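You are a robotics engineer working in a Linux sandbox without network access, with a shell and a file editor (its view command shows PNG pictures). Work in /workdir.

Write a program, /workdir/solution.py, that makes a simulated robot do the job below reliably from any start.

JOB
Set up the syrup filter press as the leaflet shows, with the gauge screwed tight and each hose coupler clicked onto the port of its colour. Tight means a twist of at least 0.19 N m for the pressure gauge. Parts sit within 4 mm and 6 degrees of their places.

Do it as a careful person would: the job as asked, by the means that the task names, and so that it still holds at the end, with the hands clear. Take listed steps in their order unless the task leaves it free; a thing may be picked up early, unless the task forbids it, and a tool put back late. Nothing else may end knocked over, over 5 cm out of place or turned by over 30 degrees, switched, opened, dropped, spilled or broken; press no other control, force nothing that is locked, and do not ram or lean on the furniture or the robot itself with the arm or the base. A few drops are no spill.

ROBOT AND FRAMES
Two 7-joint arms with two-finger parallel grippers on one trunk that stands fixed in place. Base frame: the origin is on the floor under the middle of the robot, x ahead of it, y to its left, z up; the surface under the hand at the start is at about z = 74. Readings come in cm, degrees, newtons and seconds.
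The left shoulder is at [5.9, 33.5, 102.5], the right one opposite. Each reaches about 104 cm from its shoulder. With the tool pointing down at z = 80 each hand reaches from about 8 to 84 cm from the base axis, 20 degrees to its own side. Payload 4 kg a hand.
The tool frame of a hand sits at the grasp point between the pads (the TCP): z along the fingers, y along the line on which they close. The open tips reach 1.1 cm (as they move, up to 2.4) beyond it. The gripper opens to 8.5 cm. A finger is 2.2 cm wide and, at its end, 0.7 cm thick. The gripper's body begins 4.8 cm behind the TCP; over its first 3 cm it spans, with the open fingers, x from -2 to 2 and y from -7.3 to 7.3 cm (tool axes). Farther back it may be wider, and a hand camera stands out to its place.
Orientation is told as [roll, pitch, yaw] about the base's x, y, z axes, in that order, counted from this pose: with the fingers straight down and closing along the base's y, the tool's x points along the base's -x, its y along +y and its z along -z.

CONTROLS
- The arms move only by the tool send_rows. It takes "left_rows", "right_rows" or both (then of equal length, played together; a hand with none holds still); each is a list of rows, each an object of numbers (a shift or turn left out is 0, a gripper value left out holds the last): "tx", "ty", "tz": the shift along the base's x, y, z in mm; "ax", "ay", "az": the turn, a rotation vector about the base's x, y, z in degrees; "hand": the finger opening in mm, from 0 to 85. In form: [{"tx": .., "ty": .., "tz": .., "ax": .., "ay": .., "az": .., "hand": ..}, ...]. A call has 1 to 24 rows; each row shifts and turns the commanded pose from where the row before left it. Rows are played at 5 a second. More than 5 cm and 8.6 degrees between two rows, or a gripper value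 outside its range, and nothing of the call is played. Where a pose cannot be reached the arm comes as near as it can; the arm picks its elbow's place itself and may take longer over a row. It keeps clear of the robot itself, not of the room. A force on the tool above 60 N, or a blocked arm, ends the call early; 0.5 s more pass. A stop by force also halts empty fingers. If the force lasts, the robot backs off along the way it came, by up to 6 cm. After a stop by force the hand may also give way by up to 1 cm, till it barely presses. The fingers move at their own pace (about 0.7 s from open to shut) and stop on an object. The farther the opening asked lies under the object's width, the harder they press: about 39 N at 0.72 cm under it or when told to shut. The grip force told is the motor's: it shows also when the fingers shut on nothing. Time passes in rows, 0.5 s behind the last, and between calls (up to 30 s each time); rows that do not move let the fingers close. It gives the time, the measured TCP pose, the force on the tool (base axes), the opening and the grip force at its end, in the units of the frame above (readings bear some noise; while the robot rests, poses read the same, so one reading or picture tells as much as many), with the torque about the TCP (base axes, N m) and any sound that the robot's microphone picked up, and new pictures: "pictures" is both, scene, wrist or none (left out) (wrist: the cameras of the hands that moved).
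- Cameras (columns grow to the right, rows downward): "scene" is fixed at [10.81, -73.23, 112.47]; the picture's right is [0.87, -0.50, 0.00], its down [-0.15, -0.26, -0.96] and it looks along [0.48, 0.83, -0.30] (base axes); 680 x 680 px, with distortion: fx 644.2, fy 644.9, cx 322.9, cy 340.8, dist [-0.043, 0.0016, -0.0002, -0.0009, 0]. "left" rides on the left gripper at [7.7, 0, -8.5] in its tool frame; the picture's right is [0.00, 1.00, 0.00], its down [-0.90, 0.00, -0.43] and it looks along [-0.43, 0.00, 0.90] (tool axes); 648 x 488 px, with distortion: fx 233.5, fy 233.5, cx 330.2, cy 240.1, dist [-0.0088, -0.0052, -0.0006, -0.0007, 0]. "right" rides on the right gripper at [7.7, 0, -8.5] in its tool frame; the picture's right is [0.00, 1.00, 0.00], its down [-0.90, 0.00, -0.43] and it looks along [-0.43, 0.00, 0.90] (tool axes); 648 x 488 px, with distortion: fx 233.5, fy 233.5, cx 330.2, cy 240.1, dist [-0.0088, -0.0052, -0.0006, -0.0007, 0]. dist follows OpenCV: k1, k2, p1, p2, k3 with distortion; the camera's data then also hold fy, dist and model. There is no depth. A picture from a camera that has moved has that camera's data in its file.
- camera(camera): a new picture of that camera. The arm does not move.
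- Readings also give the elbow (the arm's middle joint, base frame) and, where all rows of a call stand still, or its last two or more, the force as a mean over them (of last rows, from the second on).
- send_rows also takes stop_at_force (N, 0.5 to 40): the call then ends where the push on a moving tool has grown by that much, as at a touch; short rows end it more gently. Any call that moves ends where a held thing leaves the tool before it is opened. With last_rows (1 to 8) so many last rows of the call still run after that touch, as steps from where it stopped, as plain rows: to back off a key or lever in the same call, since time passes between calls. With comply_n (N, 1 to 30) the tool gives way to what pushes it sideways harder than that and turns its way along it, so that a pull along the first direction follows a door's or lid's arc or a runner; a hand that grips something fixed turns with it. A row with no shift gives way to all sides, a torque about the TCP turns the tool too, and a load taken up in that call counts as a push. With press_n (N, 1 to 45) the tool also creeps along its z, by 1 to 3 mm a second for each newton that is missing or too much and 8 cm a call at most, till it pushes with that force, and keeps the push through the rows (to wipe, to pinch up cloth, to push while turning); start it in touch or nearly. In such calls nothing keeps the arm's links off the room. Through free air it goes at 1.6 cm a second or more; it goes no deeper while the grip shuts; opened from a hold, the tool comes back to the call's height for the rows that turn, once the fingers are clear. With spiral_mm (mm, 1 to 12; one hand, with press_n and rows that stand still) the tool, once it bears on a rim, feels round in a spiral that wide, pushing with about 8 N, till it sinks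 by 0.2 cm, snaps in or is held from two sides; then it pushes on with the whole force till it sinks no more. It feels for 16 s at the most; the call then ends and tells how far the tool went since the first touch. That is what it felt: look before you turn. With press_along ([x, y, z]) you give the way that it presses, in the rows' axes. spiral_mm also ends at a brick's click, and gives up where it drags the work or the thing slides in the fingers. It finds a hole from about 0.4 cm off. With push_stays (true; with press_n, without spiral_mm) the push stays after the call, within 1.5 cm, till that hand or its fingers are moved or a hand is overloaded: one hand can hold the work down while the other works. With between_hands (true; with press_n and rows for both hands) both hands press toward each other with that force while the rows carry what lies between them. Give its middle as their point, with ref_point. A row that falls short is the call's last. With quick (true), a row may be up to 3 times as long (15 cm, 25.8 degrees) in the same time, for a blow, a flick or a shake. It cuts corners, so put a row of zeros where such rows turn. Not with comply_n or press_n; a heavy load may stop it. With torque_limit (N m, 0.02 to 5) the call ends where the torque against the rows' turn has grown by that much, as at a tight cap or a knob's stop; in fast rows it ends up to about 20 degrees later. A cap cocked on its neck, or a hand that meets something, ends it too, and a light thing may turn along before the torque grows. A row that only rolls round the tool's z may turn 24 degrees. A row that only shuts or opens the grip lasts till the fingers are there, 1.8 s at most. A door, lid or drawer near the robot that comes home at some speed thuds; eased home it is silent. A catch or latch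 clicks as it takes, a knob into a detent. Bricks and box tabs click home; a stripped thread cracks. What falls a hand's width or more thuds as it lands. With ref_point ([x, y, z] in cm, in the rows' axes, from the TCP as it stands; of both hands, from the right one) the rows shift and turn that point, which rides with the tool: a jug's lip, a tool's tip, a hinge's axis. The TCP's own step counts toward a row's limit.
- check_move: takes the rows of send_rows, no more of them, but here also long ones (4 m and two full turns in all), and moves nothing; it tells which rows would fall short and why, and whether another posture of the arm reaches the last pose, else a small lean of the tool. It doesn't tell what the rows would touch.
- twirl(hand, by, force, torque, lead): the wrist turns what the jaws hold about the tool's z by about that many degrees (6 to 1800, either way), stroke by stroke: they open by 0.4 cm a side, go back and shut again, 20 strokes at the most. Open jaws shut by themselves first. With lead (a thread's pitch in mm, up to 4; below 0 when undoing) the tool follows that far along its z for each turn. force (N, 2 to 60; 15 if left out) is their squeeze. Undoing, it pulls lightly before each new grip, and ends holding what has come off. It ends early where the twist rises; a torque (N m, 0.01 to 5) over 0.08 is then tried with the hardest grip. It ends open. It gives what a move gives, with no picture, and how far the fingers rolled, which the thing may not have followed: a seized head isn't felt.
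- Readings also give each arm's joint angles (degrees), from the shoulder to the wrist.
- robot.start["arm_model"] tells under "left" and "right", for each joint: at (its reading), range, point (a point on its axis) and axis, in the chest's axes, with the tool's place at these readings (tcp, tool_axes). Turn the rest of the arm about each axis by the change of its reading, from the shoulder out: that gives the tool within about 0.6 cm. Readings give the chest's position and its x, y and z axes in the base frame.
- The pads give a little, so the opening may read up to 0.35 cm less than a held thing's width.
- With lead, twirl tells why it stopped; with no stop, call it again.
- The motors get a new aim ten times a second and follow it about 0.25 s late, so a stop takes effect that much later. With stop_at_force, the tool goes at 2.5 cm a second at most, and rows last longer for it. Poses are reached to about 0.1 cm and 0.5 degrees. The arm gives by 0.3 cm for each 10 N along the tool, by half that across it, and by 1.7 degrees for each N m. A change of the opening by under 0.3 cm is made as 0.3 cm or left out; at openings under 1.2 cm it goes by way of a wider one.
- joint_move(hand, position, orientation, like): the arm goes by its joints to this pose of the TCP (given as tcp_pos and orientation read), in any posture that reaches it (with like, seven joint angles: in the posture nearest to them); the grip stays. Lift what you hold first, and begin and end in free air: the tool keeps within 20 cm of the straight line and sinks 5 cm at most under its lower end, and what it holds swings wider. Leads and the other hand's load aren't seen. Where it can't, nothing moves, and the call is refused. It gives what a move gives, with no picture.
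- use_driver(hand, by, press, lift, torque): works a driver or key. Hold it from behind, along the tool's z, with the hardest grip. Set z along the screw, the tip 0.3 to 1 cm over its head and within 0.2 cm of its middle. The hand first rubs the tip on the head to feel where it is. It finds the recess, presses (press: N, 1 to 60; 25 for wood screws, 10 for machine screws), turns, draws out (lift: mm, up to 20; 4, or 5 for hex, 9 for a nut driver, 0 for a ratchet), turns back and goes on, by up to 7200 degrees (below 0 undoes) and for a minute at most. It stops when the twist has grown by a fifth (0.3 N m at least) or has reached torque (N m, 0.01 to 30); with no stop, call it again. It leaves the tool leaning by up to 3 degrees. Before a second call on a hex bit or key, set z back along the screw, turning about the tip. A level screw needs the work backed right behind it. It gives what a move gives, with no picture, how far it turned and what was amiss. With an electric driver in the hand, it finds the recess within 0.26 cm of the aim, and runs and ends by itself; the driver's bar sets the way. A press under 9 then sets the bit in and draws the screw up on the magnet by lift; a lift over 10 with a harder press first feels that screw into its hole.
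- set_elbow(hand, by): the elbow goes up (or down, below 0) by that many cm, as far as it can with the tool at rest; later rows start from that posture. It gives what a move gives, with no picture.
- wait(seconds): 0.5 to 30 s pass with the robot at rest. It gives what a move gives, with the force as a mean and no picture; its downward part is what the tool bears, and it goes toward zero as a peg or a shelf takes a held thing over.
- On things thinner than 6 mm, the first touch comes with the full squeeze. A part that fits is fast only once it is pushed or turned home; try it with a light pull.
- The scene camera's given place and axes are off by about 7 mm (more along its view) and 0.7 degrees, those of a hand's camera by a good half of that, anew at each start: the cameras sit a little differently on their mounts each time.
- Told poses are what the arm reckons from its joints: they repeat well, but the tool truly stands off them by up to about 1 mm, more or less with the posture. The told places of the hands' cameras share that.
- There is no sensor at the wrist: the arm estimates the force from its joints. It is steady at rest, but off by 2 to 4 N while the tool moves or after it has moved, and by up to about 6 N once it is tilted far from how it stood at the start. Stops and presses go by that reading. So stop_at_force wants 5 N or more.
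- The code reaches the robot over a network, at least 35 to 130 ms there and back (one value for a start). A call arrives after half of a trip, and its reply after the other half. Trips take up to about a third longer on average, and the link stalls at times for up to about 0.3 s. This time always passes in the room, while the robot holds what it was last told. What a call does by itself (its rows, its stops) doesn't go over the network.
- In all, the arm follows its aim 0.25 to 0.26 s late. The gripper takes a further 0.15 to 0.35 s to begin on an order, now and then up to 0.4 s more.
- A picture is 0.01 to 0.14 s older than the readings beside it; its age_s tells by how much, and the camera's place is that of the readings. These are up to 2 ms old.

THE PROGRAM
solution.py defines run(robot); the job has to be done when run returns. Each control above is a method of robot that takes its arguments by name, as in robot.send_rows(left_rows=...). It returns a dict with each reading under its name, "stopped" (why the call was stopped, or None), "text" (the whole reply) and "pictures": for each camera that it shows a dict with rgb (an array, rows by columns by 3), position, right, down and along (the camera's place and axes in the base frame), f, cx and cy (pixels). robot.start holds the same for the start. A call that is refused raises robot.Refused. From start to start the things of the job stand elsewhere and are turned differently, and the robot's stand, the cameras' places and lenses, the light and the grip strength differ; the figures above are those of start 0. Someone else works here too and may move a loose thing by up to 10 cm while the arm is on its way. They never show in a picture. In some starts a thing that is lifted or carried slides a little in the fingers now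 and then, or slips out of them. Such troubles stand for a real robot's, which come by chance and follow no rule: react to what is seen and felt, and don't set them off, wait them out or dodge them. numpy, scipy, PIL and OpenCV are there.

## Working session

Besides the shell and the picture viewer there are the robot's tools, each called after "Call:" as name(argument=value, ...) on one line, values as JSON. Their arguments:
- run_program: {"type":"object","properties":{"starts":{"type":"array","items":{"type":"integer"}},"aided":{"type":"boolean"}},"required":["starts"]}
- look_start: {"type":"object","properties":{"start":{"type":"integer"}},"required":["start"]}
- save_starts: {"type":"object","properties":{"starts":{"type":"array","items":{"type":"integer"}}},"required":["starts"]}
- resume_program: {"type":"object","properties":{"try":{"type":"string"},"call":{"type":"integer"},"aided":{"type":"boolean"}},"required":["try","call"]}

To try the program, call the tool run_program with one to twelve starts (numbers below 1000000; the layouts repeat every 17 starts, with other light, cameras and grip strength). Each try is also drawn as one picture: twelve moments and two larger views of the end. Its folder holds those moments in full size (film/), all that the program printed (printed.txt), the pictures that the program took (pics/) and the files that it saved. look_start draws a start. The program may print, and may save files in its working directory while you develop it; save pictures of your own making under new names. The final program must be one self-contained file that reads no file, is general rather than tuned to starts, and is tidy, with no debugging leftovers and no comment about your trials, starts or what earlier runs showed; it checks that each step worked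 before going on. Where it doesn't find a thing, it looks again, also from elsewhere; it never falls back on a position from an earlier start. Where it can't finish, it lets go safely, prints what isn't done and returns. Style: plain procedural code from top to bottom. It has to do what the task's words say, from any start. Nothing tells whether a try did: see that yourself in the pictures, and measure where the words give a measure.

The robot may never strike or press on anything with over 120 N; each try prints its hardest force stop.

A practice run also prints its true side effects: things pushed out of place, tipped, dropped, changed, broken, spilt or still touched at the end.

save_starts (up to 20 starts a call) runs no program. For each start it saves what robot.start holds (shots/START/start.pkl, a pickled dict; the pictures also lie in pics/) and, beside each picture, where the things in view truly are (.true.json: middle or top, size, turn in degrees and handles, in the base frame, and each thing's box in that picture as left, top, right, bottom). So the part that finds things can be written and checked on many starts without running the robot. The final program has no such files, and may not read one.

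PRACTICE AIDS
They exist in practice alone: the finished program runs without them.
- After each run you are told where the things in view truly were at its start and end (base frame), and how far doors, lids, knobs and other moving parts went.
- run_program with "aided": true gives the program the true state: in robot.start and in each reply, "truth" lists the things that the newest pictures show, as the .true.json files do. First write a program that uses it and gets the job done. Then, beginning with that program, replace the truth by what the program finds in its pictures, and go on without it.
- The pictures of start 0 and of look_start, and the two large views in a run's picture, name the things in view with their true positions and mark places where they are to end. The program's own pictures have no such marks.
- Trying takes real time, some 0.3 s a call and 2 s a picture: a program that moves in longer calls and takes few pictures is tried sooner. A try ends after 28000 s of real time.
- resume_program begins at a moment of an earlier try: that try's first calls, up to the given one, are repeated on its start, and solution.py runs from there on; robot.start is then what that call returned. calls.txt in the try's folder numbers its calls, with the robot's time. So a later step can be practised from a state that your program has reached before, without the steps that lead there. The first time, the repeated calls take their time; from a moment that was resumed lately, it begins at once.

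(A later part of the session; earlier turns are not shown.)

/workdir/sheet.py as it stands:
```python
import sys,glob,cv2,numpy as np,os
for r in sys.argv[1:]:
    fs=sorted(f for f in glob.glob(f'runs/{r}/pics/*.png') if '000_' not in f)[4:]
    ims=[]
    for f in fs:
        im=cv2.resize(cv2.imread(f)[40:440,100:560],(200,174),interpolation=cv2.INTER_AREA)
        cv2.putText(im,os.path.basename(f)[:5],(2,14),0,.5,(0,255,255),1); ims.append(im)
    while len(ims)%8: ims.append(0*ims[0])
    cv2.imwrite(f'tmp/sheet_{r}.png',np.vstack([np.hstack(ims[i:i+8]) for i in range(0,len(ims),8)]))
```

Call:
run_program(starts=[126,127,128,129,130,131,132,133,134,135,136,137])

```text
start 126: the program ran to its end; ended at 846 s after 418 calls; force stops 0; side effects: none; picture: runs/035_start126/film.png
truly, at the start (base frame, cm): filter press stand middle [69.5, 6.5, 87.5], turned -90.0 degrees; filter frame middle [66.4, 40.5, 80.6], turned -86.0 degrees; waffle plate middle [64.8, -20.7, 81.3], turned -94.0 degrees; filter frame middle [66.8, 35.5, 80.6], turned -86.0 degrees; waffle plate middle [64.5, -25.7, 81.3], turned -94.0 degrees; filter frame middle [67.1, 30.5, 80.6], turned -86.0 degrees; waffle plate middle [64.1, -30.7, 81.3], turned -94.0 degrees; filter frame middle [67.5, 25.5, 80.6], turned -86.0 degrees; end plate middle [66.0, 45.5, 81.3], turned -86.0 degrees; closing wedge middle [63.8, -35.7, 82.0], turned -94.0 degrees; pressure gauge middle [54.8, 9.9, 75.5], turned -178.0 degrees; hose coupler middle [56.2, -2.0, 75.1], turned -48.0 degrees; hose coupler middle [57.6, -10.6, 75.1], turned 24.0 degrees; slotted holder middle [64.3, -28.2, 76.5], turned -94.0 degrees
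truly, at the end (base frame, cm): filter press stand middle [69.5, 6.5, 87.5], turned -90.0 degrees; filter frame middle [69.5, 1.6, 81.8], turned -90.0 degrees; waffle plate middle [69.4, 9.6, 82.5], turned -90.0 degrees; filter frame middle [69.4, 4.8, 81.8], turned -90.0 degrees; waffle plate middle [69.4, 6.4, 82.5], turned -90.0 degrees; filter frame middle [69.4, 8.0, 81.8], turned -90.0 degrees; waffle plate middle [69.6, 3.2, 82.5], turned -90.0 degrees; filter frame middle [69.4, 11.2, 81.8], turned -90.0 degrees; end plate middle [69.5, -0.2, 82.5], turned -90.0 degrees; closing wedge middle [69.6, -2.2, 83.2], turned -90.0 degrees; pressure gauge middle [69.4, 16.8, 101.8], turned -79.0 degrees; hose coupler middle [64.2, 16.8, 87.7], turned 165.0 degrees; hose coupler middle [74.6, 16.8, 87.7], turned 96.0 degrees
The press is set up.

start 127: the program ran to its end; ended at 746 s after 352 calls; force stops 0; side effects: none; picture: runs/035_start127/film.png
truly, at the start (base frame, cm): filter press stand middle [44.0, 12.9, 87.5], turned 90.0 degrees; filter frame middle [47.0, 47.0, 80.6], turned -91.0 degrees; waffle plate middle [45.6, -15.6, 81.3], turned -69.0 degrees; filter frame middle [46.9, 42.0, 80.6], turned -91.0 degrees; waffle plate middle [47.4, -20.2, 81.3], turned -69.0 degrees; filter frame middle [46.8, 37.0, 80.6], turned -91.0 degrees; waffle plate middle [49.2, -24.9, 81.3], turned -69.0 degrees; filter frame middle [46.7, 32.0, 80.6], turned -91.0 degrees; end plate middle [47.1, 52.0, 81.3], turned -91.0 degrees; closing wedge middle [50.9, -29.6, 82.0], turned -69.0 degrees; pressure gauge middle [32.5, 41.5, 75.5], turned 99.0 degrees; hose coupler middle [32.0, -13.6, 75.1], turned 18.0 degrees; hose coupler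 middle [30.2, 1.2, 75.1], turned 55.0 degrees; press leaflet middle [66.3, 11.5, 95.3], turned -90.0 degrees; slotted holder middle [48.3, -22.6, 76.5], turned -69.0 degrees; slotted holder middle [46.9, 42.0, 76.5], turned -91.0 degrees
truly, at the end (base frame, cm): filter press stand middle [44.0, 12.9, 87.5], turned 90.0 degrees; filter frame middle [44.1, 17.9, 81.8], turned -90.0 degrees; waffle plate middle [44.0, 9.9, 82.5], turned -90.0 degrees; filter frame middle [44.1, 14.7, 81.8], turned -90.0 degrees; waffle plate middle [44.0, 13.1, 82.5], turned -90.0 degrees; filter frame middle [44.0, 11.5, 81.8], turned -90.0 degrees; waffle plate middle [44.1, 16.3, 82.5], turned -90.0 degrees; filter frame middle [44.1, 8.3, 81.8], turned -90.0 degrees; end plate middle [44.1, 19.7, 82.5], turned -90.0 degrees; closing wedge middle [44.0, 21.7, 83.2], turned -91.0 degrees; pressure gauge middle [43.9, 2.7, 101.8], turned 151.0 degrees; hose coupler middle [49.1, 2.6, 87.7], turned -60.0 degrees; hose coupler middle [38.7, 2.7, 87.7], turned -135.0 degrees; slotted holder middle [48.3, -22.6, 76.5], turned -69.0 degrees
The press is set up.

start 128: the program ran to its end; ended at 934 s after 448 calls; force stops 0; side effects: none; picture: runs/035_start128/film.png
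truly, at the start (base frame, cm): filter press stand middle [40.1, 9.2, 87.5], turned 107.0 degrees; filter frame middle [48.1, 50.6, 80.6], turned -118.0 degrees; waffle plate middle [45.6, -11.9, 81.3], turned -73.0 degrees; filter frame middle [45.7, 46.1, 80.6], turned -118.0 degrees; waffle plate middle [47.1, -16.6, 81.3], turned -73.0 degrees; filter frame middle [43.4, 41.7, 80.6], turned -118.0 degrees; waffle plate middle [48.5, -21.4, 81.3], turned -73.0 degrees; filter frame middle [41.0, 37.3, 80.6], turned -118.0 degrees; end plate middle [50.4, 55.0, 81.3], turned -118.0 degrees; closing wedge middle [49.9, -26.2, 82.0], turned -73.0 degrees; pressure gauge middle [29.9, 49.1, 75.5], turned -25.0 degrees; hose coupler middle [28.8, -20.1, 75.1], turned -46.0 degrees; hose coupler middle [33.5, -31.6, 75.1], turned -11.0 degrees; press leaflet middle [65.2, 8.8, 95.3], turned -91.0 degrees; slotted holder middle [47.8, -19.0, 76.5], turned -73.0 degrees
truly, at the end (base frame, cm): filter press stand middle [40.1, 9.2, 87.5], turned 107.0 degrees; filter frame middle [38.7, 13.9, 81.8], turned 107.0 degrees; waffle plate middle [41.1, 6.3, 82.5], turned 107.0 degrees; filter frame middle [39.6, 10.8, 81.8], turned 107.0 degrees; waffle plate middle [40.1, 9.3, 82.5], turned -73.0 degrees; filter frame middle [40.6, 7.8, 81.8], turned -73.0 degrees; waffle plate middle [39.1, 12.3, 82.5], turned -73.0 degrees; filter frame middle [41.6, 4.7, 81.8], turned -73.0 degrees; end plate middle [38.2, 15.6, 82.5], turned 107.0 degrees; closing wedge middle [37.6, 17.6, 83.2], turned -73.0 degrees; pressure gauge middle [43.2, -0.6, 101.8], turned -73.0 degrees; hose coupler middle [48.2, 0.9, 87.7], turned -54.0 degrees; hose coupler middle [38.2, -2.2, 87.7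], turned 137.0 degrees; slotted holder middle [45.7, 46.1, 76.5], turned -118.0 degrees; slotted holder middle [47.8, -19.0, 76.5], turned -73.0 degrees
The press is set up.

start 129: the program ran to its end; ended at 771 s after 373 calls; force stops 0; side effects: none; picture: runs/035_start129/film.png
truly, at the start (base frame, cm): filter press stand middle [41.8, 2.6, 87.5], turned 76.0 degrees; filter frame middle [47.0, 36.8, 80.6], turned -119.0 degrees; waffle plate middle [46.1, -20.6, 81.3], turned -83.0 degrees; filter frame middle [44.6, 32.5, 80.6], turned -119.0 degrees; waffle plate middle [46.7, -25.5, 81.3], turned -83.0 degrees; filter frame middle [42.2, 28.1, 80.6], turned -119.0 degrees; waffle plate middle [47.3, -30.5, 81.3], turned -83.0 degrees; filter frame middle [39.8, 23.7, 80.6], turned -119.0 degrees; end plate middle [49.4, 41.2, 81.3], turned -119.0 degrees; closing wedge middle [48.0, -35.4, 82.0], turned -83.0 degrees; pressure gauge middle [57.1, 51.2, 75.5], turned -26.0 degrees; hose coupler middle [32.1, -42.0, 75.1], turned 175.0 degrees; hose coupler middle [26.2, -21.7, 75.1], turned 146.0 degrees; slotted holder middle [47.0, -28.0, 76.5], turned -83.0 degrees; press leaflet middle [67.2, 3.6, 95.3], turned -94.0 degrees; slotted holder middle [44.6, 32.5, 76.5], turned -119.0 degrees
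truly, at the end (base frame, cm): filter press stand middle [41.8, 2.6, 87.5], turned 76.0 degrees; filter frame middle [43.0, 7.4, 81.8], turned -104.0 degrees; waffle plate middle [41.1, -0.4, 82.5], turned -104.0 degrees; filter frame middle [42.3, 4.3, 81.8], turned -104.0 degrees; waffle plate middle [41.8, 2.7, 82.5], turned -104.0 degrees; filter frame middle [41.5, 1.2, 81.8], turned -104.0 degrees; waffle plate middle [42.6, 5.8, 82.5], turned -104.0 degrees; filter frame middle [40.7, -1.9, 81.8], turned -104.0 degrees; end plate middle [43.4, 9.2, 82.5], turned -104.0 degrees; closing wedge middle [43.9, 11.1, 83.2], turned -104.0 degrees; pressure gauge middle [39.4, -7.4, 101.8], turned -8.0 degrees; hose coupler middle [44.4, -8.6, 87.7], turned -49.0 degrees; hose coupler middle [34.3, -6.1, 87.7], turned -102.0 degrees; slotted holder middle [44.6, 32.5, 76.5], turned -119.0 degrees; slotted holder middle [47.0, -28.0, 76.5], turned -83.0 degrees
The press is set up.

start 130: the program ran to its end; ended at 835 s after 375 calls; force stops 0; side effects: none; picture: runs/035_start130/film.png
truly, at the start (base frame, cm): filter press stand middle [40.7, 5.5, 87.5], turned -97.0 degrees; filter frame middle [45.4, 39.5, 80.6], turned -100.0 degrees; waffle plate middle [41.2, -22.2, 81.3], turned -91.0 degrees; filter frame middle [44.5, 34.6, 80.6], turned -100.0 degrees; waffle plate middle [41.2, -27.2, 81.3], turned -91.0 degrees; filter frame middle [43.6, 29.6, 80.6], turned -100.0 degrees; waffle plate middle [41.1, -32.2, 81.3], turned -91.0 degrees; filter frame middle [42.8, 24.7, 80.6], turned -100.0 degrees; end plate middle [46.2, 44.4, 81.3], turned -100.0 degrees; closing wedge middle [41.0, -37.2, 82.0], turned -91.0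 degrees; pressure gauge middle [25.9, 11.0, 75.5], turned 57.0 degrees; hose coupler middle [48.5, -15.4, 75.1], turned 111.0 degrees; hose coupler middle [26.2, -22.3, 75.1], turned 39.0 degrees; press leaflet middle [61.6, 2.6, 95.3], turned -91.0 degrees; slotted holder middle [41.1, -29.7, 76.5], turned -91.0 degrees; slotted holder middle [44.5, 34.6, 76.5], turned -100.0 degrees
truly, at the end (base frame, cm): filter press stand middle [40.7, 5.5, 87.5], turned -97.0 degrees; filter frame middle [40.1, 0.6, 81.8], turned -97.0 degrees; waffle plate middle [41.1, 8.6, 82.5], turned -97.0 degrees; filter frame middle [40.6, 3.8, 81.8], turned -97.0 degrees; waffle plate middle [40.8, 5.4, 82.5], turned -97.0 degrees; filter frame middle [41.0, 7.0, 81.8], turned -97.0 degrees; waffle plate middle [40.3, 2.2, 82.5], turned -97.0 degrees; filter frame middle [41.3, 10.1, 81.8], turned 83.0 degrees; end plate middle [39.9, -1.2, 82.5], turned -97.0 degrees; closing wedge middle [39.6, -3.2, 83.2], turned -97.0 degrees; pressure gauge middle [42.0, 15.7, 101.8], turned 137.0 degrees; hose coupler middle [36.8, 16.4, 87.7], turned 109.0 degrees; hose coupler middle [47.1, 15.1, 87.7], turned -83.0 degrees; slotted holder middle [41.1, -29.7, 76.5], turned -91.0 degrees; slotted holder middle [44.5, 34.6, 76.5], turned -100.0 degrees
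The press is set up.

start 131: the program ran to its end; ended at 976 s after 477 calls; force stops 0; side effects: none; picture: runs/035_start131/film.png
truly, at the start (base frame, cm): filter press stand middle [67.9, 0.5, 87.5], turned -87.0 degrees; filter frame middle [69.2, 40.2, 80.6], turned -67.0 degrees; waffle plate middle [66.3, -23.5, 81.3], turned -66.0 degrees; filter frame middle [71.2, 35.6, 80.6], turned -67.0 degrees; waffle plate middle [68.3, -28.1, 81.3], turned -66.0 degrees; filter frame middle [73.2, 31.0, 80.6], turned -67.0 degrees; waffle plate middle [70.3, -32.7, 81.3], turned -66.0 degrees; filter frame middle [75.1, 26.4, 80.6], turned -67.0 degrees; end plate middle [67.3, 44.8, 81.3], turned -67.0 degrees; closing wedge middle [72.3, -37.3, 82.0], turned -66.0 degrees; pressure gauge middle [55.9, 19.4, 75.5], turned 122.0 degrees; hose coupler middle [80.8, -17.3, 75.1], turned 86.0 degrees; hose coupler middle [55.0, -2.5, 75.1], turned -44.0 degrees; slotted holder middle [71.2, 35.6, 76.5], turned -67.0 degrees; press leaflet middle [92.0, -0.7, 95.3], turned -86.0 degrees
truly, at the end (base frame, cm): filter press stand middle [67.9, 0.5, 87.5], turned -87.0 degrees; filter frame middle [68.1, -4.4, 81.8], turned -87.0 degrees; waffle plate middle [67.8, 3.6, 82.5], turned -87.0 degrees; filter frame middle [68.0, -1.2, 81.8], turned -87.0 degrees; waffle plate middle [67.9, 0.4, 82.5], turned 93.0 degrees; filter frame middle [67.7, 2.0, 81.8], turned -87.0 degrees; waffle plate middle [68.1, -2.8, 82.5], turned 93.0 degrees; filter frame middle [67.6, 5.2, 81.8], turned -87.0 degrees; end plate middle [68.3, -6.3, 82.5], turned -87.0 degrees; closing wedge middle [68.3, -8.4, 83.2], turned 93.0 degrees; pressure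 gauge middle [67.4, 10.8, 101.8], turned -111.0 degrees; hose coupler middle [62.2, 10.5, 87.7], turned -126.0 degrees; hose coupler middle [72.5, 11.0, 87.7], turned 83.0 degrees
The press is set up.

start 132: the program ran to its end; ended at 795 s after 352 calls; force stops 0; side effects: none; picture: runs/035_start132/film.png
truly, at the start (base frame, cm): filter press stand middle [48.4, 7.5, 87.5], turned 90.0 degrees; filter frame middle [54.7, 41.5, 80.6], turned -119.0 degrees; waffle plate middle [43.4, -13.1, 81.3], turned -90.0 degrees; filter frame middle [52.3, 37.2, 80.6], turned -119.0 degrees; waffle plate middle [43.4, -18.1, 81.3], turned -90.0 degrees; filter frame middle [49.9, 32.8, 80.6], turned -119.0 degrees; waffle plate middle [43.4, -23.1, 81.3], turned -90.0 degrees; filter frame middle [47.5, 28.4, 80.6], turned -119.0 degrees; end plate middle [57.1, 45.9, 81.3], turned -119.0 degrees; closing wedge middle [43.4, -28.1, 82.0], turned -90.0 degrees; pressure gauge middle [35.3, 14.9, 75.5], turned 74.0 degrees; hose coupler middle [50.3, -39.6, 75.1], turned 148.0 degrees; hose coupler middle [31.7, -28.4, 75.1], turned -124.0 degrees; press leaflet middle [73.6, 6.5, 95.3], turned -92.0 degrees; slotted holder middle [43.4, -20.6, 76.5], turned -90.0 degrees; slotted holder middle [52.3, 37.2, 76.5], turned -119.0 degrees
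truly, at the end (base frame, cm): filter press stand middle [48.4, 7.5, 87.5], turned 90.0 degrees; filter frame middle [48.6, 12.4, 81.8], turned -90.0 degrees; waffle plate middle [48.4, 4.4, 82.5], turned -90.0 degrees; filter frame middle [48.5, 9.2, 81.8], turned -90.0 degrees; waffle plate middle [48.5, 7.6, 82.5], turned -90.0 degrees; filter frame middle [48.4, 6.0, 81.8], turned -90.0 degrees; waffle plate middle [48.5, 10.8, 82.5], turned -90.0 degrees; filter frame middle [48.5, 2.8, 81.8], turned -90.0 degrees; end plate middle [48.5, 14.2, 82.5], turned -90.0 degrees; closing wedge middle [48.5, 16.3, 83.2], turned -90.0 degrees; pressure gauge middle [48.4, -2.8, 101.8], turned 125.0 degrees; hose coupler middle [53.6, -2.8, 87.7], turned 60.0 degrees; hose coupler middle [43.2, -2.8, 87.7], turned -150.0 degrees; slotted holder middle [43.4, -20.6, 76.5], turned -90.0 degrees; slotted holder middle [52.3, 37.2, 76.5], turned -119.0 degrees
The press is set up.

start 133: the program ran to its end; ended at 596 s after 272 calls; force stops 0; side effects: none; picture: runs/035_start133/film.png
truly, at the start (base frame, cm): filter press stand middle [51.0, 7.3, 87.5], turned -93.0 degrees; filter frame middle [43.1, 41.6, 80.6], turned -61.0 degrees; waffle plate middle [49.0, -19.1, 81.3], turned -93.0 degrees; filter frame middle [45.5, 37.3, 80.6], turned -61.0 degrees; waffle plate middle [48.8, -24.1, 81.3], turned -93.0 degrees; filter frame middle [47.9, 32.9, 80.6], turned -61.0 degrees; waffle plate middle [48.6, -29.1, 81.3], turned -93.0 degrees; filter frame middle [50.3, 28.5, 80.6], turned -61.0 degrees; end plate middle [40.7, 46.0, 81.3], turned -61.0 degrees; closing wedge middle [48.3, -34.1, 82.0], turned -93.0 degrees; pressure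 gauge middle [37.6, 11.6, 75.5], turned 47.0 degrees; hose coupler middle [50.9, -10.6, 75.1], turned -24.0 degrees; hose coupler middle [38.3, -1.8, 75.1], turned 74.0 degrees; slotted holder middle [48.7, -26.6, 76.5], turned -93.0 degrees; press leaflet middle [73.4, 1.7, 95.3], turned -89.0 degrees; slotted holder middle [45.5, 37.3, 76.5], turned -61.0 degrees
truly, at the end (base frame, cm): filter press stand middle [51.0, 7.3, 87.5], turned -93.0 degrees; filter frame middle [50.8, 2.3, 81.8], turned -93.0 degrees; waffle plate middle [51.3, 10.4, 82.5], turned -93.0 degrees; filter frame middle [51.0, 5.5, 81.8], turned -93.0 degrees; waffle plate middle [51.0, 7.2, 82.5], turned -93.0 degrees; filter frame middle [51.1, 8.8, 81.8], turned -93.0 degrees; waffle plate middle [50.9, 3.9, 82.5], turned -93.0 degrees; filter frame middle [51.2, 12.0, 81.8], turned 87.0 degrees; end plate middle [46.1, 77.0, 6.3], turned -99.0 degrees; closing wedge middle [48.3, -34.1, 82.0], turned -93.0 degrees; pressure gauge middle [37.6, 11.6, 75.5], turned 47.0 degrees; hose coupler middle [50.9, -10.6, 75.1], turned -24.0 degrees; hose coupler middle [38.3, -1.8, 75.1], turned 74.0 degrees; slotted holder middle [45.5, 37.3, 76.5], turned -61.0 degrees; slotted holder middle [48.7, -26.6, 76.5], turned -93.0 degrees
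Not done: end plate, wedge, red coupler, green coupler, gauge

start 134: the program ran to its end; ended at 825 s after 381 calls; force stops 0; side effects: none; picture: runs/035_start134/film.png
truly, at the start (base frame, cm): filter press stand middle [47.3, -3.9, 87.5], turned 85.0 degrees; filter frame middle [50.2, 35.6, 80.6], turned -96.0 degrees; waffle plate middle [46.8, -25.9, 81.3], turned -72.0 degrees; filter frame middle [49.7, 30.6, 80.6], turned -96.0 degrees; waffle plate middle [48.4, -30.6, 81.3], turned -72.0 degrees; filter frame middle [49.1, 25.7, 80.6], turned -96.0 degrees; waffle plate middle [50.0, -35.4, 81.3], turned -72.0 degrees; filter frame middle [48.6, 20.7, 80.6], turned -96.0 degrees; end plate middle [50.7, 40.6, 81.3], turned -96.0 degrees; closing wedge middle [51.6, -40.1, 82.0], turned -72.0 degrees; pressure gauge middle [31.3, 23.1, 75.5], turned 21.0 degrees; hose coupler middle [46.6, -52.7, 75.1], turned 163.0 degrees; hose coupler middle [30.7, 2.2, 75.1], turned 176.0 degrees; slotted holder middle [49.2, -33.0, 76.5], turned -72.0 degrees; press leaflet middle [67.8, -4.7, 95.3], turned -90.0 degrees; slotted holder middle [49.7, 30.6, 76.5], turned -96.0 degrees
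truly, at the end (base frame, cm): filter press stand middle [47.3, -3.9, 87.5], turned 85.0 degrees; filter frame middle [47.8, 1.0, 81.8], turned -95.0 degrees; waffle plate middle [47.1, -7.0, 82.5], turned -95.0 degrees; filter frame middle [47.5, -2.2, 81.8], turned -95.0 degrees; waffle plate middle [47.4, -3.8, 82.5], turned -95.0 degrees; filter frame middle [47.1, -5.4, 81.8], turned -95.0 degrees; waffle plate middle [47.5, -0.6, 82.5], turned -95.0 degrees; filter frame middle [47.0, -8.6, 81.8], turned -95.0 degrees; end plate middle [47.9, 2.8, 82.5], turned -95.0 degrees; closing wedge middle [48.0, 4.8, 83.2], turned -95.0 degrees; pressure gauge middle [46.4, -14.2, 101.8], turned 50.0 degrees; hose coupler middle [51.6, -14.6, 87.7], turned 65.0 degrees; hose coupler middle [41.3, -13.7, 87.7], turned 114.0 degrees; slotted holder middle [49.2, -33.0, 76.5], turned -72.0 degrees
The press is set up.

start 135: the program ran to its end; ended at 818 s after 368 calls; force stops 0; side effects: none; picture: runs/035_start135/film.png
truly, at the start (base frame, cm): filter press stand middle [49.0, 45.7, 87.5], turned -87.0 degrees; filter frame middle [56.3, 85.8, 80.6], turned -106.0 degrees; waffle plate middle [48.8, 20.3, 81.3], turned -112.0 degrees; filter frame middle [54.9, 81.0, 80.6], turned -106.0 degrees; waffle plate middle [46.9, 15.6, 81.3], turned -112.0 degrees; filter frame middle [53.6, 76.2, 80.6], turned -106.0 degrees; waffle plate middle [45.1, 11.0, 81.3], turned -112.0 degrees; filter frame middle [52.2, 71.4, 80.6], turned -106.0 degrees; end plate middle [57.7, 90.6, 81.3], turned -106.0 degrees; closing wedge middle [43.2, 6.3, 82.0], turned -112.0 degrees; pressure gauge middle [35.4, 40.2, 75.5], turned 42.0 degrees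; hose coupler middle [39.7, 28.6, 75.1], turned 9.0 degrees; hose coupler middle [57.7, 26.8, 75.1], turned -113.0 degrees; press leaflet middle [70.3, 46.2, 95.3], turned -92.0 degrees; slotted holder middle [46.0, 13.3, 76.5], turned -112.0 degrees; slotted holder middle [54.9, 81.0, 76.5], turned -106.0 degrees
truly, at the end (base frame, cm): filter press stand middle [49.0, 45.7, 87.5], turned -87.0 degrees; filter frame middle [49.2, 40.8, 81.8], turned -87.0 degrees; waffle plate middle [48.8, 48.8, 82.5], turned -87.0 degrees; filter frame middle [49.1, 44.0, 81.8], turned -87.0 degrees; waffle plate middle [49.1, 45.6, 82.5], turned -87.0 degrees; filter frame middle [48.9, 47.2, 81.8], turned -87.0 degrees; waffle plate middle [49.2, 42.4, 82.5], turned -87.0 degrees; filter frame middle [48.9, 50.4, 81.8], turned -87.0 degrees; end plate middle [49.3, 39.0, 82.5], turned 93.0 degrees; closing wedge middle [49.5, 36.8, 83.2], turned -87.0 degrees; pressure gauge middle [48.5, 56.0, 101.8], turned 131.0 degrees; hose coupler middle [43.3, 55.7, 87.7], turned 121.0 degrees; hose coupler middle [53.7, 56.2, 87.7], turned 134.0 degrees; slotted holder middle [54.9, 81.0, 76.5], turned -106.0 degrees
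The press is set up.

start 136: the program ran to its end; ended at 727 s after 336 calls; force stops 0; side effects: none; picture: runs/035_start136/film.png
truly, at the start (base frame, cm): filter press stand middle [54.9, 4.0, 87.5], turned -85.0 degrees; filter frame middle [48.2, 39.8, 80.6], turned -62.0 degrees; waffle plate middle [56.5, -16.6, 81.3], turned -82.0 degrees; filter frame middle [50.6, 35.4, 80.6], turned -62.0 degrees; waffle plate middle [57.2, -21.6, 81.3], turned -82.0 degrees; filter frame middle [52.9, 30.9, 80.6], turned -62.0 degrees; waffle plate middle [57.9, -26.5, 81.3], turned -82.0 degrees; filter frame middle [55.3, 26.5, 80.6], turned -62.0 degrees; end plate middle [45.8, 44.2, 81.3], turned -62.0 degrees; closing wedge middle [58.7, -31.5, 82.0], turned -82.0 degrees; pressure gauge middle [40.0, 14.1, 75.5], turned -29.0 degrees; hose coupler middle [39.5, 0.8, 75.1], turned 104.0 degrees; hose coupler middle [45.7, -26.5, 75.1], turned -92.0 degrees; press leaflet middle [74.6, 5.9, 95.3], turned -87.0 degrees; slotted holder middle [50.6, 35.4, 76.5], turned -62.0 degrees; slotted holder middle [57.6, -24.0, 76.5], turned -82.0 degrees
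truly, at the end (base frame, cm): filter press stand middle [54.9, 4.0, 87.5], turned -85.0 degrees; filter frame middle [55.4, -1.0, 81.8], turned -85.0 degrees; waffle plate middle [54.7, 7.0, 82.5], turned -85.0 degrees; filter frame middle [55.1, 2.2, 81.8], turned -85.0 degrees; waffle plate middle [55.0, 3.8, 82.5], turned -85.0 degrees; filter frame middle [54.8, 5.4, 81.8], turned -85.0 degrees; waffle plate middle [55.1, 0.6, 82.5], turned -85.0 degrees; filter frame middle [54.5, 8.6, 81.8], turned -85.0 degrees; end plate middle [55.5, -2.8, 82.5], turned -85.0 degrees; closing wedge middle [55.7, -4.8, 83.2], turned -85.0 degrees; pressure gauge middle [54.0, 14.2, 101.8], turned 39.0 degrees; hose coupler middle [48.8, 13.7, 87.7], turned 156.0 degrees; hose coupler middle [59.2, 14.7, 87.7], turned -85.0 degrees; slotted holder middle [50.6, 35.4, 76.5], turned -62.0 degrees
The press is set up.

start 137: the program ran to its end; ended at 770 s after 357 calls; force stops 0; side effects: none; picture: runs/035_start137/film.png
truly, at the start (base frame, cm): filter press stand middle [48.1, 4.2, 87.5], turned -80.0 degrees; filter frame middle [57.5, 42.3, 80.6], turned -115.0 degrees; waffle plate middle [54.3, -18.3, 81.3], turned -86.0 degrees; filter frame middle [55.4, 37.8, 80.6], turned -115.0 degrees; waffle plate middle [54.6, -23.3, 81.3], turned -86.0 degrees; filter frame middle [53.3, 33.3, 80.6], turned -115.0 degrees; waffle plate middle [54.9, -28.3, 81.3], turned -86.0 degrees; filter frame middle [51.1, 28.8, 80.6], turned -115.0 degrees; end plate middle [59.7, 46.8, 81.3], turned -115.0 degrees; closing wedge middle [55.3, -33.3, 82.0], turned -86.0 degrees; pressure gauge middle [39.2, 36.7, 75.5], turned -151.0 degrees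; hose coupler middle [41.4, -17.0, 75.1], turned -180.0 degrees; hose coupler middle [38.0, -21.6, 75.1], turned 16.0 degrees; slotted holder middle [54.8, -25.8, 76.5], turned -86.0 degrees; press leaflet middle [73.1, 4.5, 95.3], turned -88.0 degrees
truly, at the end (base frame, cm): filter press stand middle [48.1, 4.2, 87.5], turned -80.0 degrees; filter frame middle [49.1, -0.6, 81.8], turned -80.0 degrees; waffle plate middle [47.6, 7.2, 82.5], turned -80.0 degrees; filter frame middle [48.4, 2.5, 81.8], turned -80.0 degrees; waffle plate middle [48.2, 4.1, 82.5], turned -80.0 degrees; filter frame middle [47.9, 5.7, 81.8], turned -80.0 degrees; waffle plate middle [48.8, 0.9, 82.5], turned -80.0 degrees; filter frame middle [47.3, 8.8, 81.8], turned -80.0 degrees; end plate middle [49.3, -2.4, 82.5], turned 100.0 degrees; closing wedge middle [49.8, -4.4, 83.2], turned -80.0 degrees; pressure gauge middle [46.2, 14.3, 101.8], turned -89.0 degrees; hose coupler middle [41.1, 13.4, 87.7], turned -127.0 degrees; hose coupler middle [51.4, 15.2, 87.7], turned 71.0 degrees; slotted holder middle [54.8, -25.8, 76.5], turned -86.0 degrees
The press is set up.
```

```bash
cd /workdir && python sheet.py 035_start133 && sed -n 150,185p runs/035_start133/calls.txt | tr '\n' ';'; echo; for d in runs/035_*; do echo $d $(ls $d/pics/*.png | wc -l); done; ls runs/035_start133/film
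```

```text
150 313.5 s send_rows;151 314.3 s check_move;152 318.3 s send_rows;153 322.0 s send_rows;154 322.1 s camera;155 328.4 s send_rows;156 330.4 s send_rows;157 332.2 s send_rows;158 333.7 s send_rows;159 335.5 s send_rows;160 335.5 s camera;161 336.1 s check_move;162 339.4 s send_rows;163 341.8 s send_rows;164 343.9 s send_rows;165 345.1 s send_rows;166 345.2 s camera;167 348.2 s send_rows;168 349.9 s send_rows;169 352.3 s send_rows;170 353.0 s check_move;171 354.8 s send_rows;172 354.9 s check_move;173 357.3 s send_rows;174 359.4 s send_rows;175 359.5 s camera;176 359.7 s check_move;177 362.8 s send_rows;178 366.2 s send_rows;179 367.4 s send_rows;180 367.4 s camera;181 367.6 s check_move;182 371.4 s send_rows;183 371.5 s camera;184 376.2 s check_move;185 380.4 s send_rows;
runs/035_start126 57
runs/035_start127 46
runs/035_start128 64
runs/035_start129 51
runs/035_start130 50
runs/035_start131 60
runs/035_start132 46
runs/035_start133 53
runs/035_start134 50
runs/035_start135 51
runs/035_start136 46
runs/035_start137 46
00_0s.png
01_36s.png
02_69s.png
03_93s.png
04_126s.png
05_160s.png
06_198s.png
07_249s.png
08_307s.png
09_390s.png
10_487s.png
11_596s.png
```

View /workdir/tmp/sheet_035_start133.png

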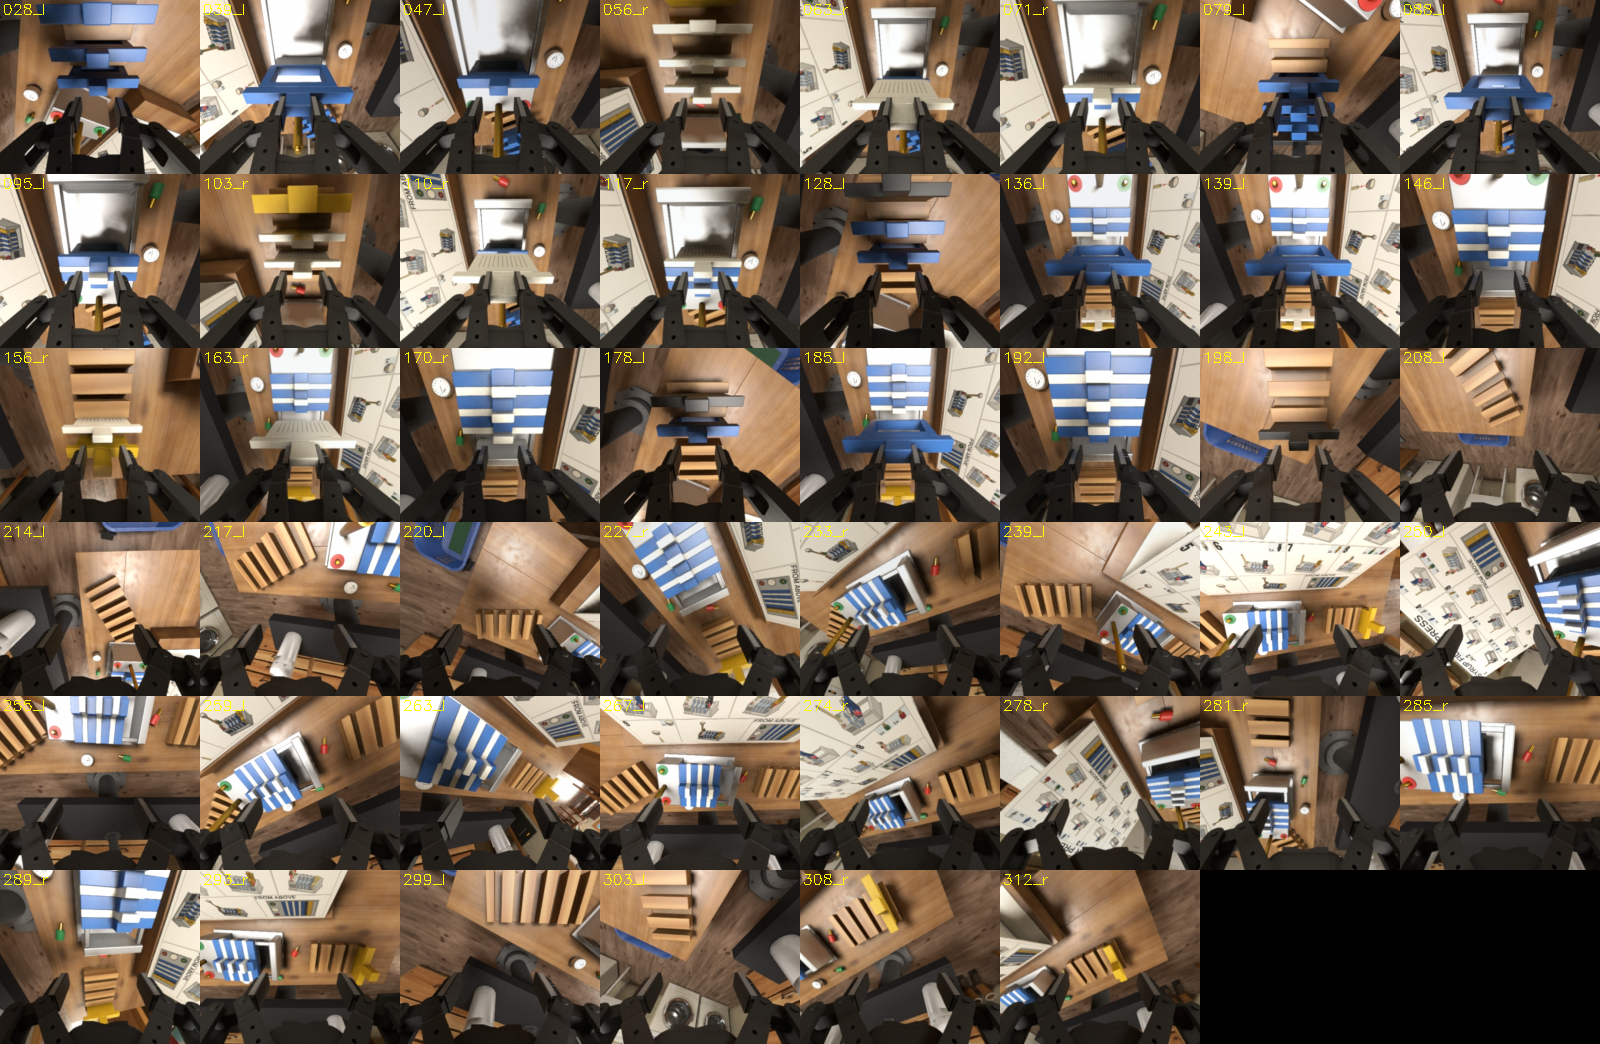

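```bash
cd /workdir && md5sum solution.py tmp/final_033.py && cat > solution.py <<'E'
def run(robot):
    print(robot.start["stopped"], "|", robot.start.get("heard"), "|", robot.start["left_grip_width"], robot.start["left_tcp_pos"], robot.start["left_orientation"], robot.start["left_ft_force"])
E
```

```text
28d0dd79416297f0fdad0f9f376b468d  solution.py
28d0dd79416297f0fdad0f9f376b468d  tmp/final_033.py
```

Call:
resume_program(try="035_start133", call=171)

```text
start 133: the program ran to its end; ended at 355 s after 0 calls; force stops 0; side effects: none; picture: runs/036_start133/film.png
truly, at the start (base frame, cm): filter press stand middle [51.0, 7.3, 87.5], turned -93.0 degrees; filter frame middle [43.1, 41.6, 80.6], turned -61.0 degrees; waffle plate middle [49.0, -19.1, 81.3], turned -93.0 degrees; filter frame middle [45.5, 37.3, 80.6], turned -61.0 degrees; waffle plate middle [48.8, -24.1, 81.3], turned -93.0 degrees; filter frame middle [47.9, 32.9, 80.6], turned -61.0 degrees; waffle plate middle [48.6, -29.1, 81.3], turned -93.0 degrees; filter frame middle [50.3, 28.5, 80.6], turned -61.0 degrees; end plate middle [40.7, 46.0, 81.3], turned -61.0 degrees; closing wedge middle [48.3, -34.1, 82.0], turned -93.0 degrees; pressure gauge middle [37.6, 11.6, 75.5], turned 47.0 degrees; hose coupler middle [50.9, -10.6, 75.1], turned -24.0 degrees; hose coupler middle [38.3, -1.8, 75.1], turned 74.0 degrees; slotted holder middle [48.7, -26.6, 76.5], turned -93.0 degrees; press leaflet middle [73.4, 1.7, 95.3], turned -89.0 degrees; slotted holder middle [45.5, 37.3, 76.5], turned -61.0 degrees
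truly, at the end (base frame, cm): filter press stand middle [51.0, 7.3, 87.5], turned -93.0 degrees; filter frame middle [50.8, 2.3, 81.8], turned -93.0 degrees; waffle plate middle [51.3, 10.4, 82.5], turned -93.0 degrees; filter frame middle [51.0, 5.5, 81.8], turned -93.0 degrees; waffle plate middle [51.0, 7.2, 82.5], turned -93.0 degrees; filter frame middle [51.1, 8.8, 81.8], turned -93.0 degrees; waffle plate middle [50.9, 3.9, 82.5], turned -93.0 degrees; filter frame middle [51.2, 12.0, 81.8], turned 87.0 degrees; end plate middle [56.8, 55.0, 80.4], turned -61.0 degrees; closing wedge middle [48.3, -34.1, 82.0], turned -93.0 degrees; pressure gauge middle [37.6, 11.6, 75.5], turned 47.0 degrees; hose coupler middle [50.9, -10.6, 75.1], turned -24.0 degrees; hose coupler middle [38.3, -1.8, 75.1], turned 74.0 degrees; slotted holder middle [45.5, 37.3, 76.5], turned -61.0 degrees; slotted holder middle [48.7, -26.6, 76.5], turned -93.0 degrees
stopped in row 7 (left hand): the held thing left the tool; the commanded pose is now the measured one | thud | 0.0 [40.82, 42.76, 103.06] [-0.3, -0.4, 117.2] [0.3, 0.3, 1.4]
```

```bash
cd /workdir && cp tmp/final_033.py solution.py && md5sum solution.py
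```

```text
28d0dd79416297f0fdad0f9f376b468d  solution.py
```

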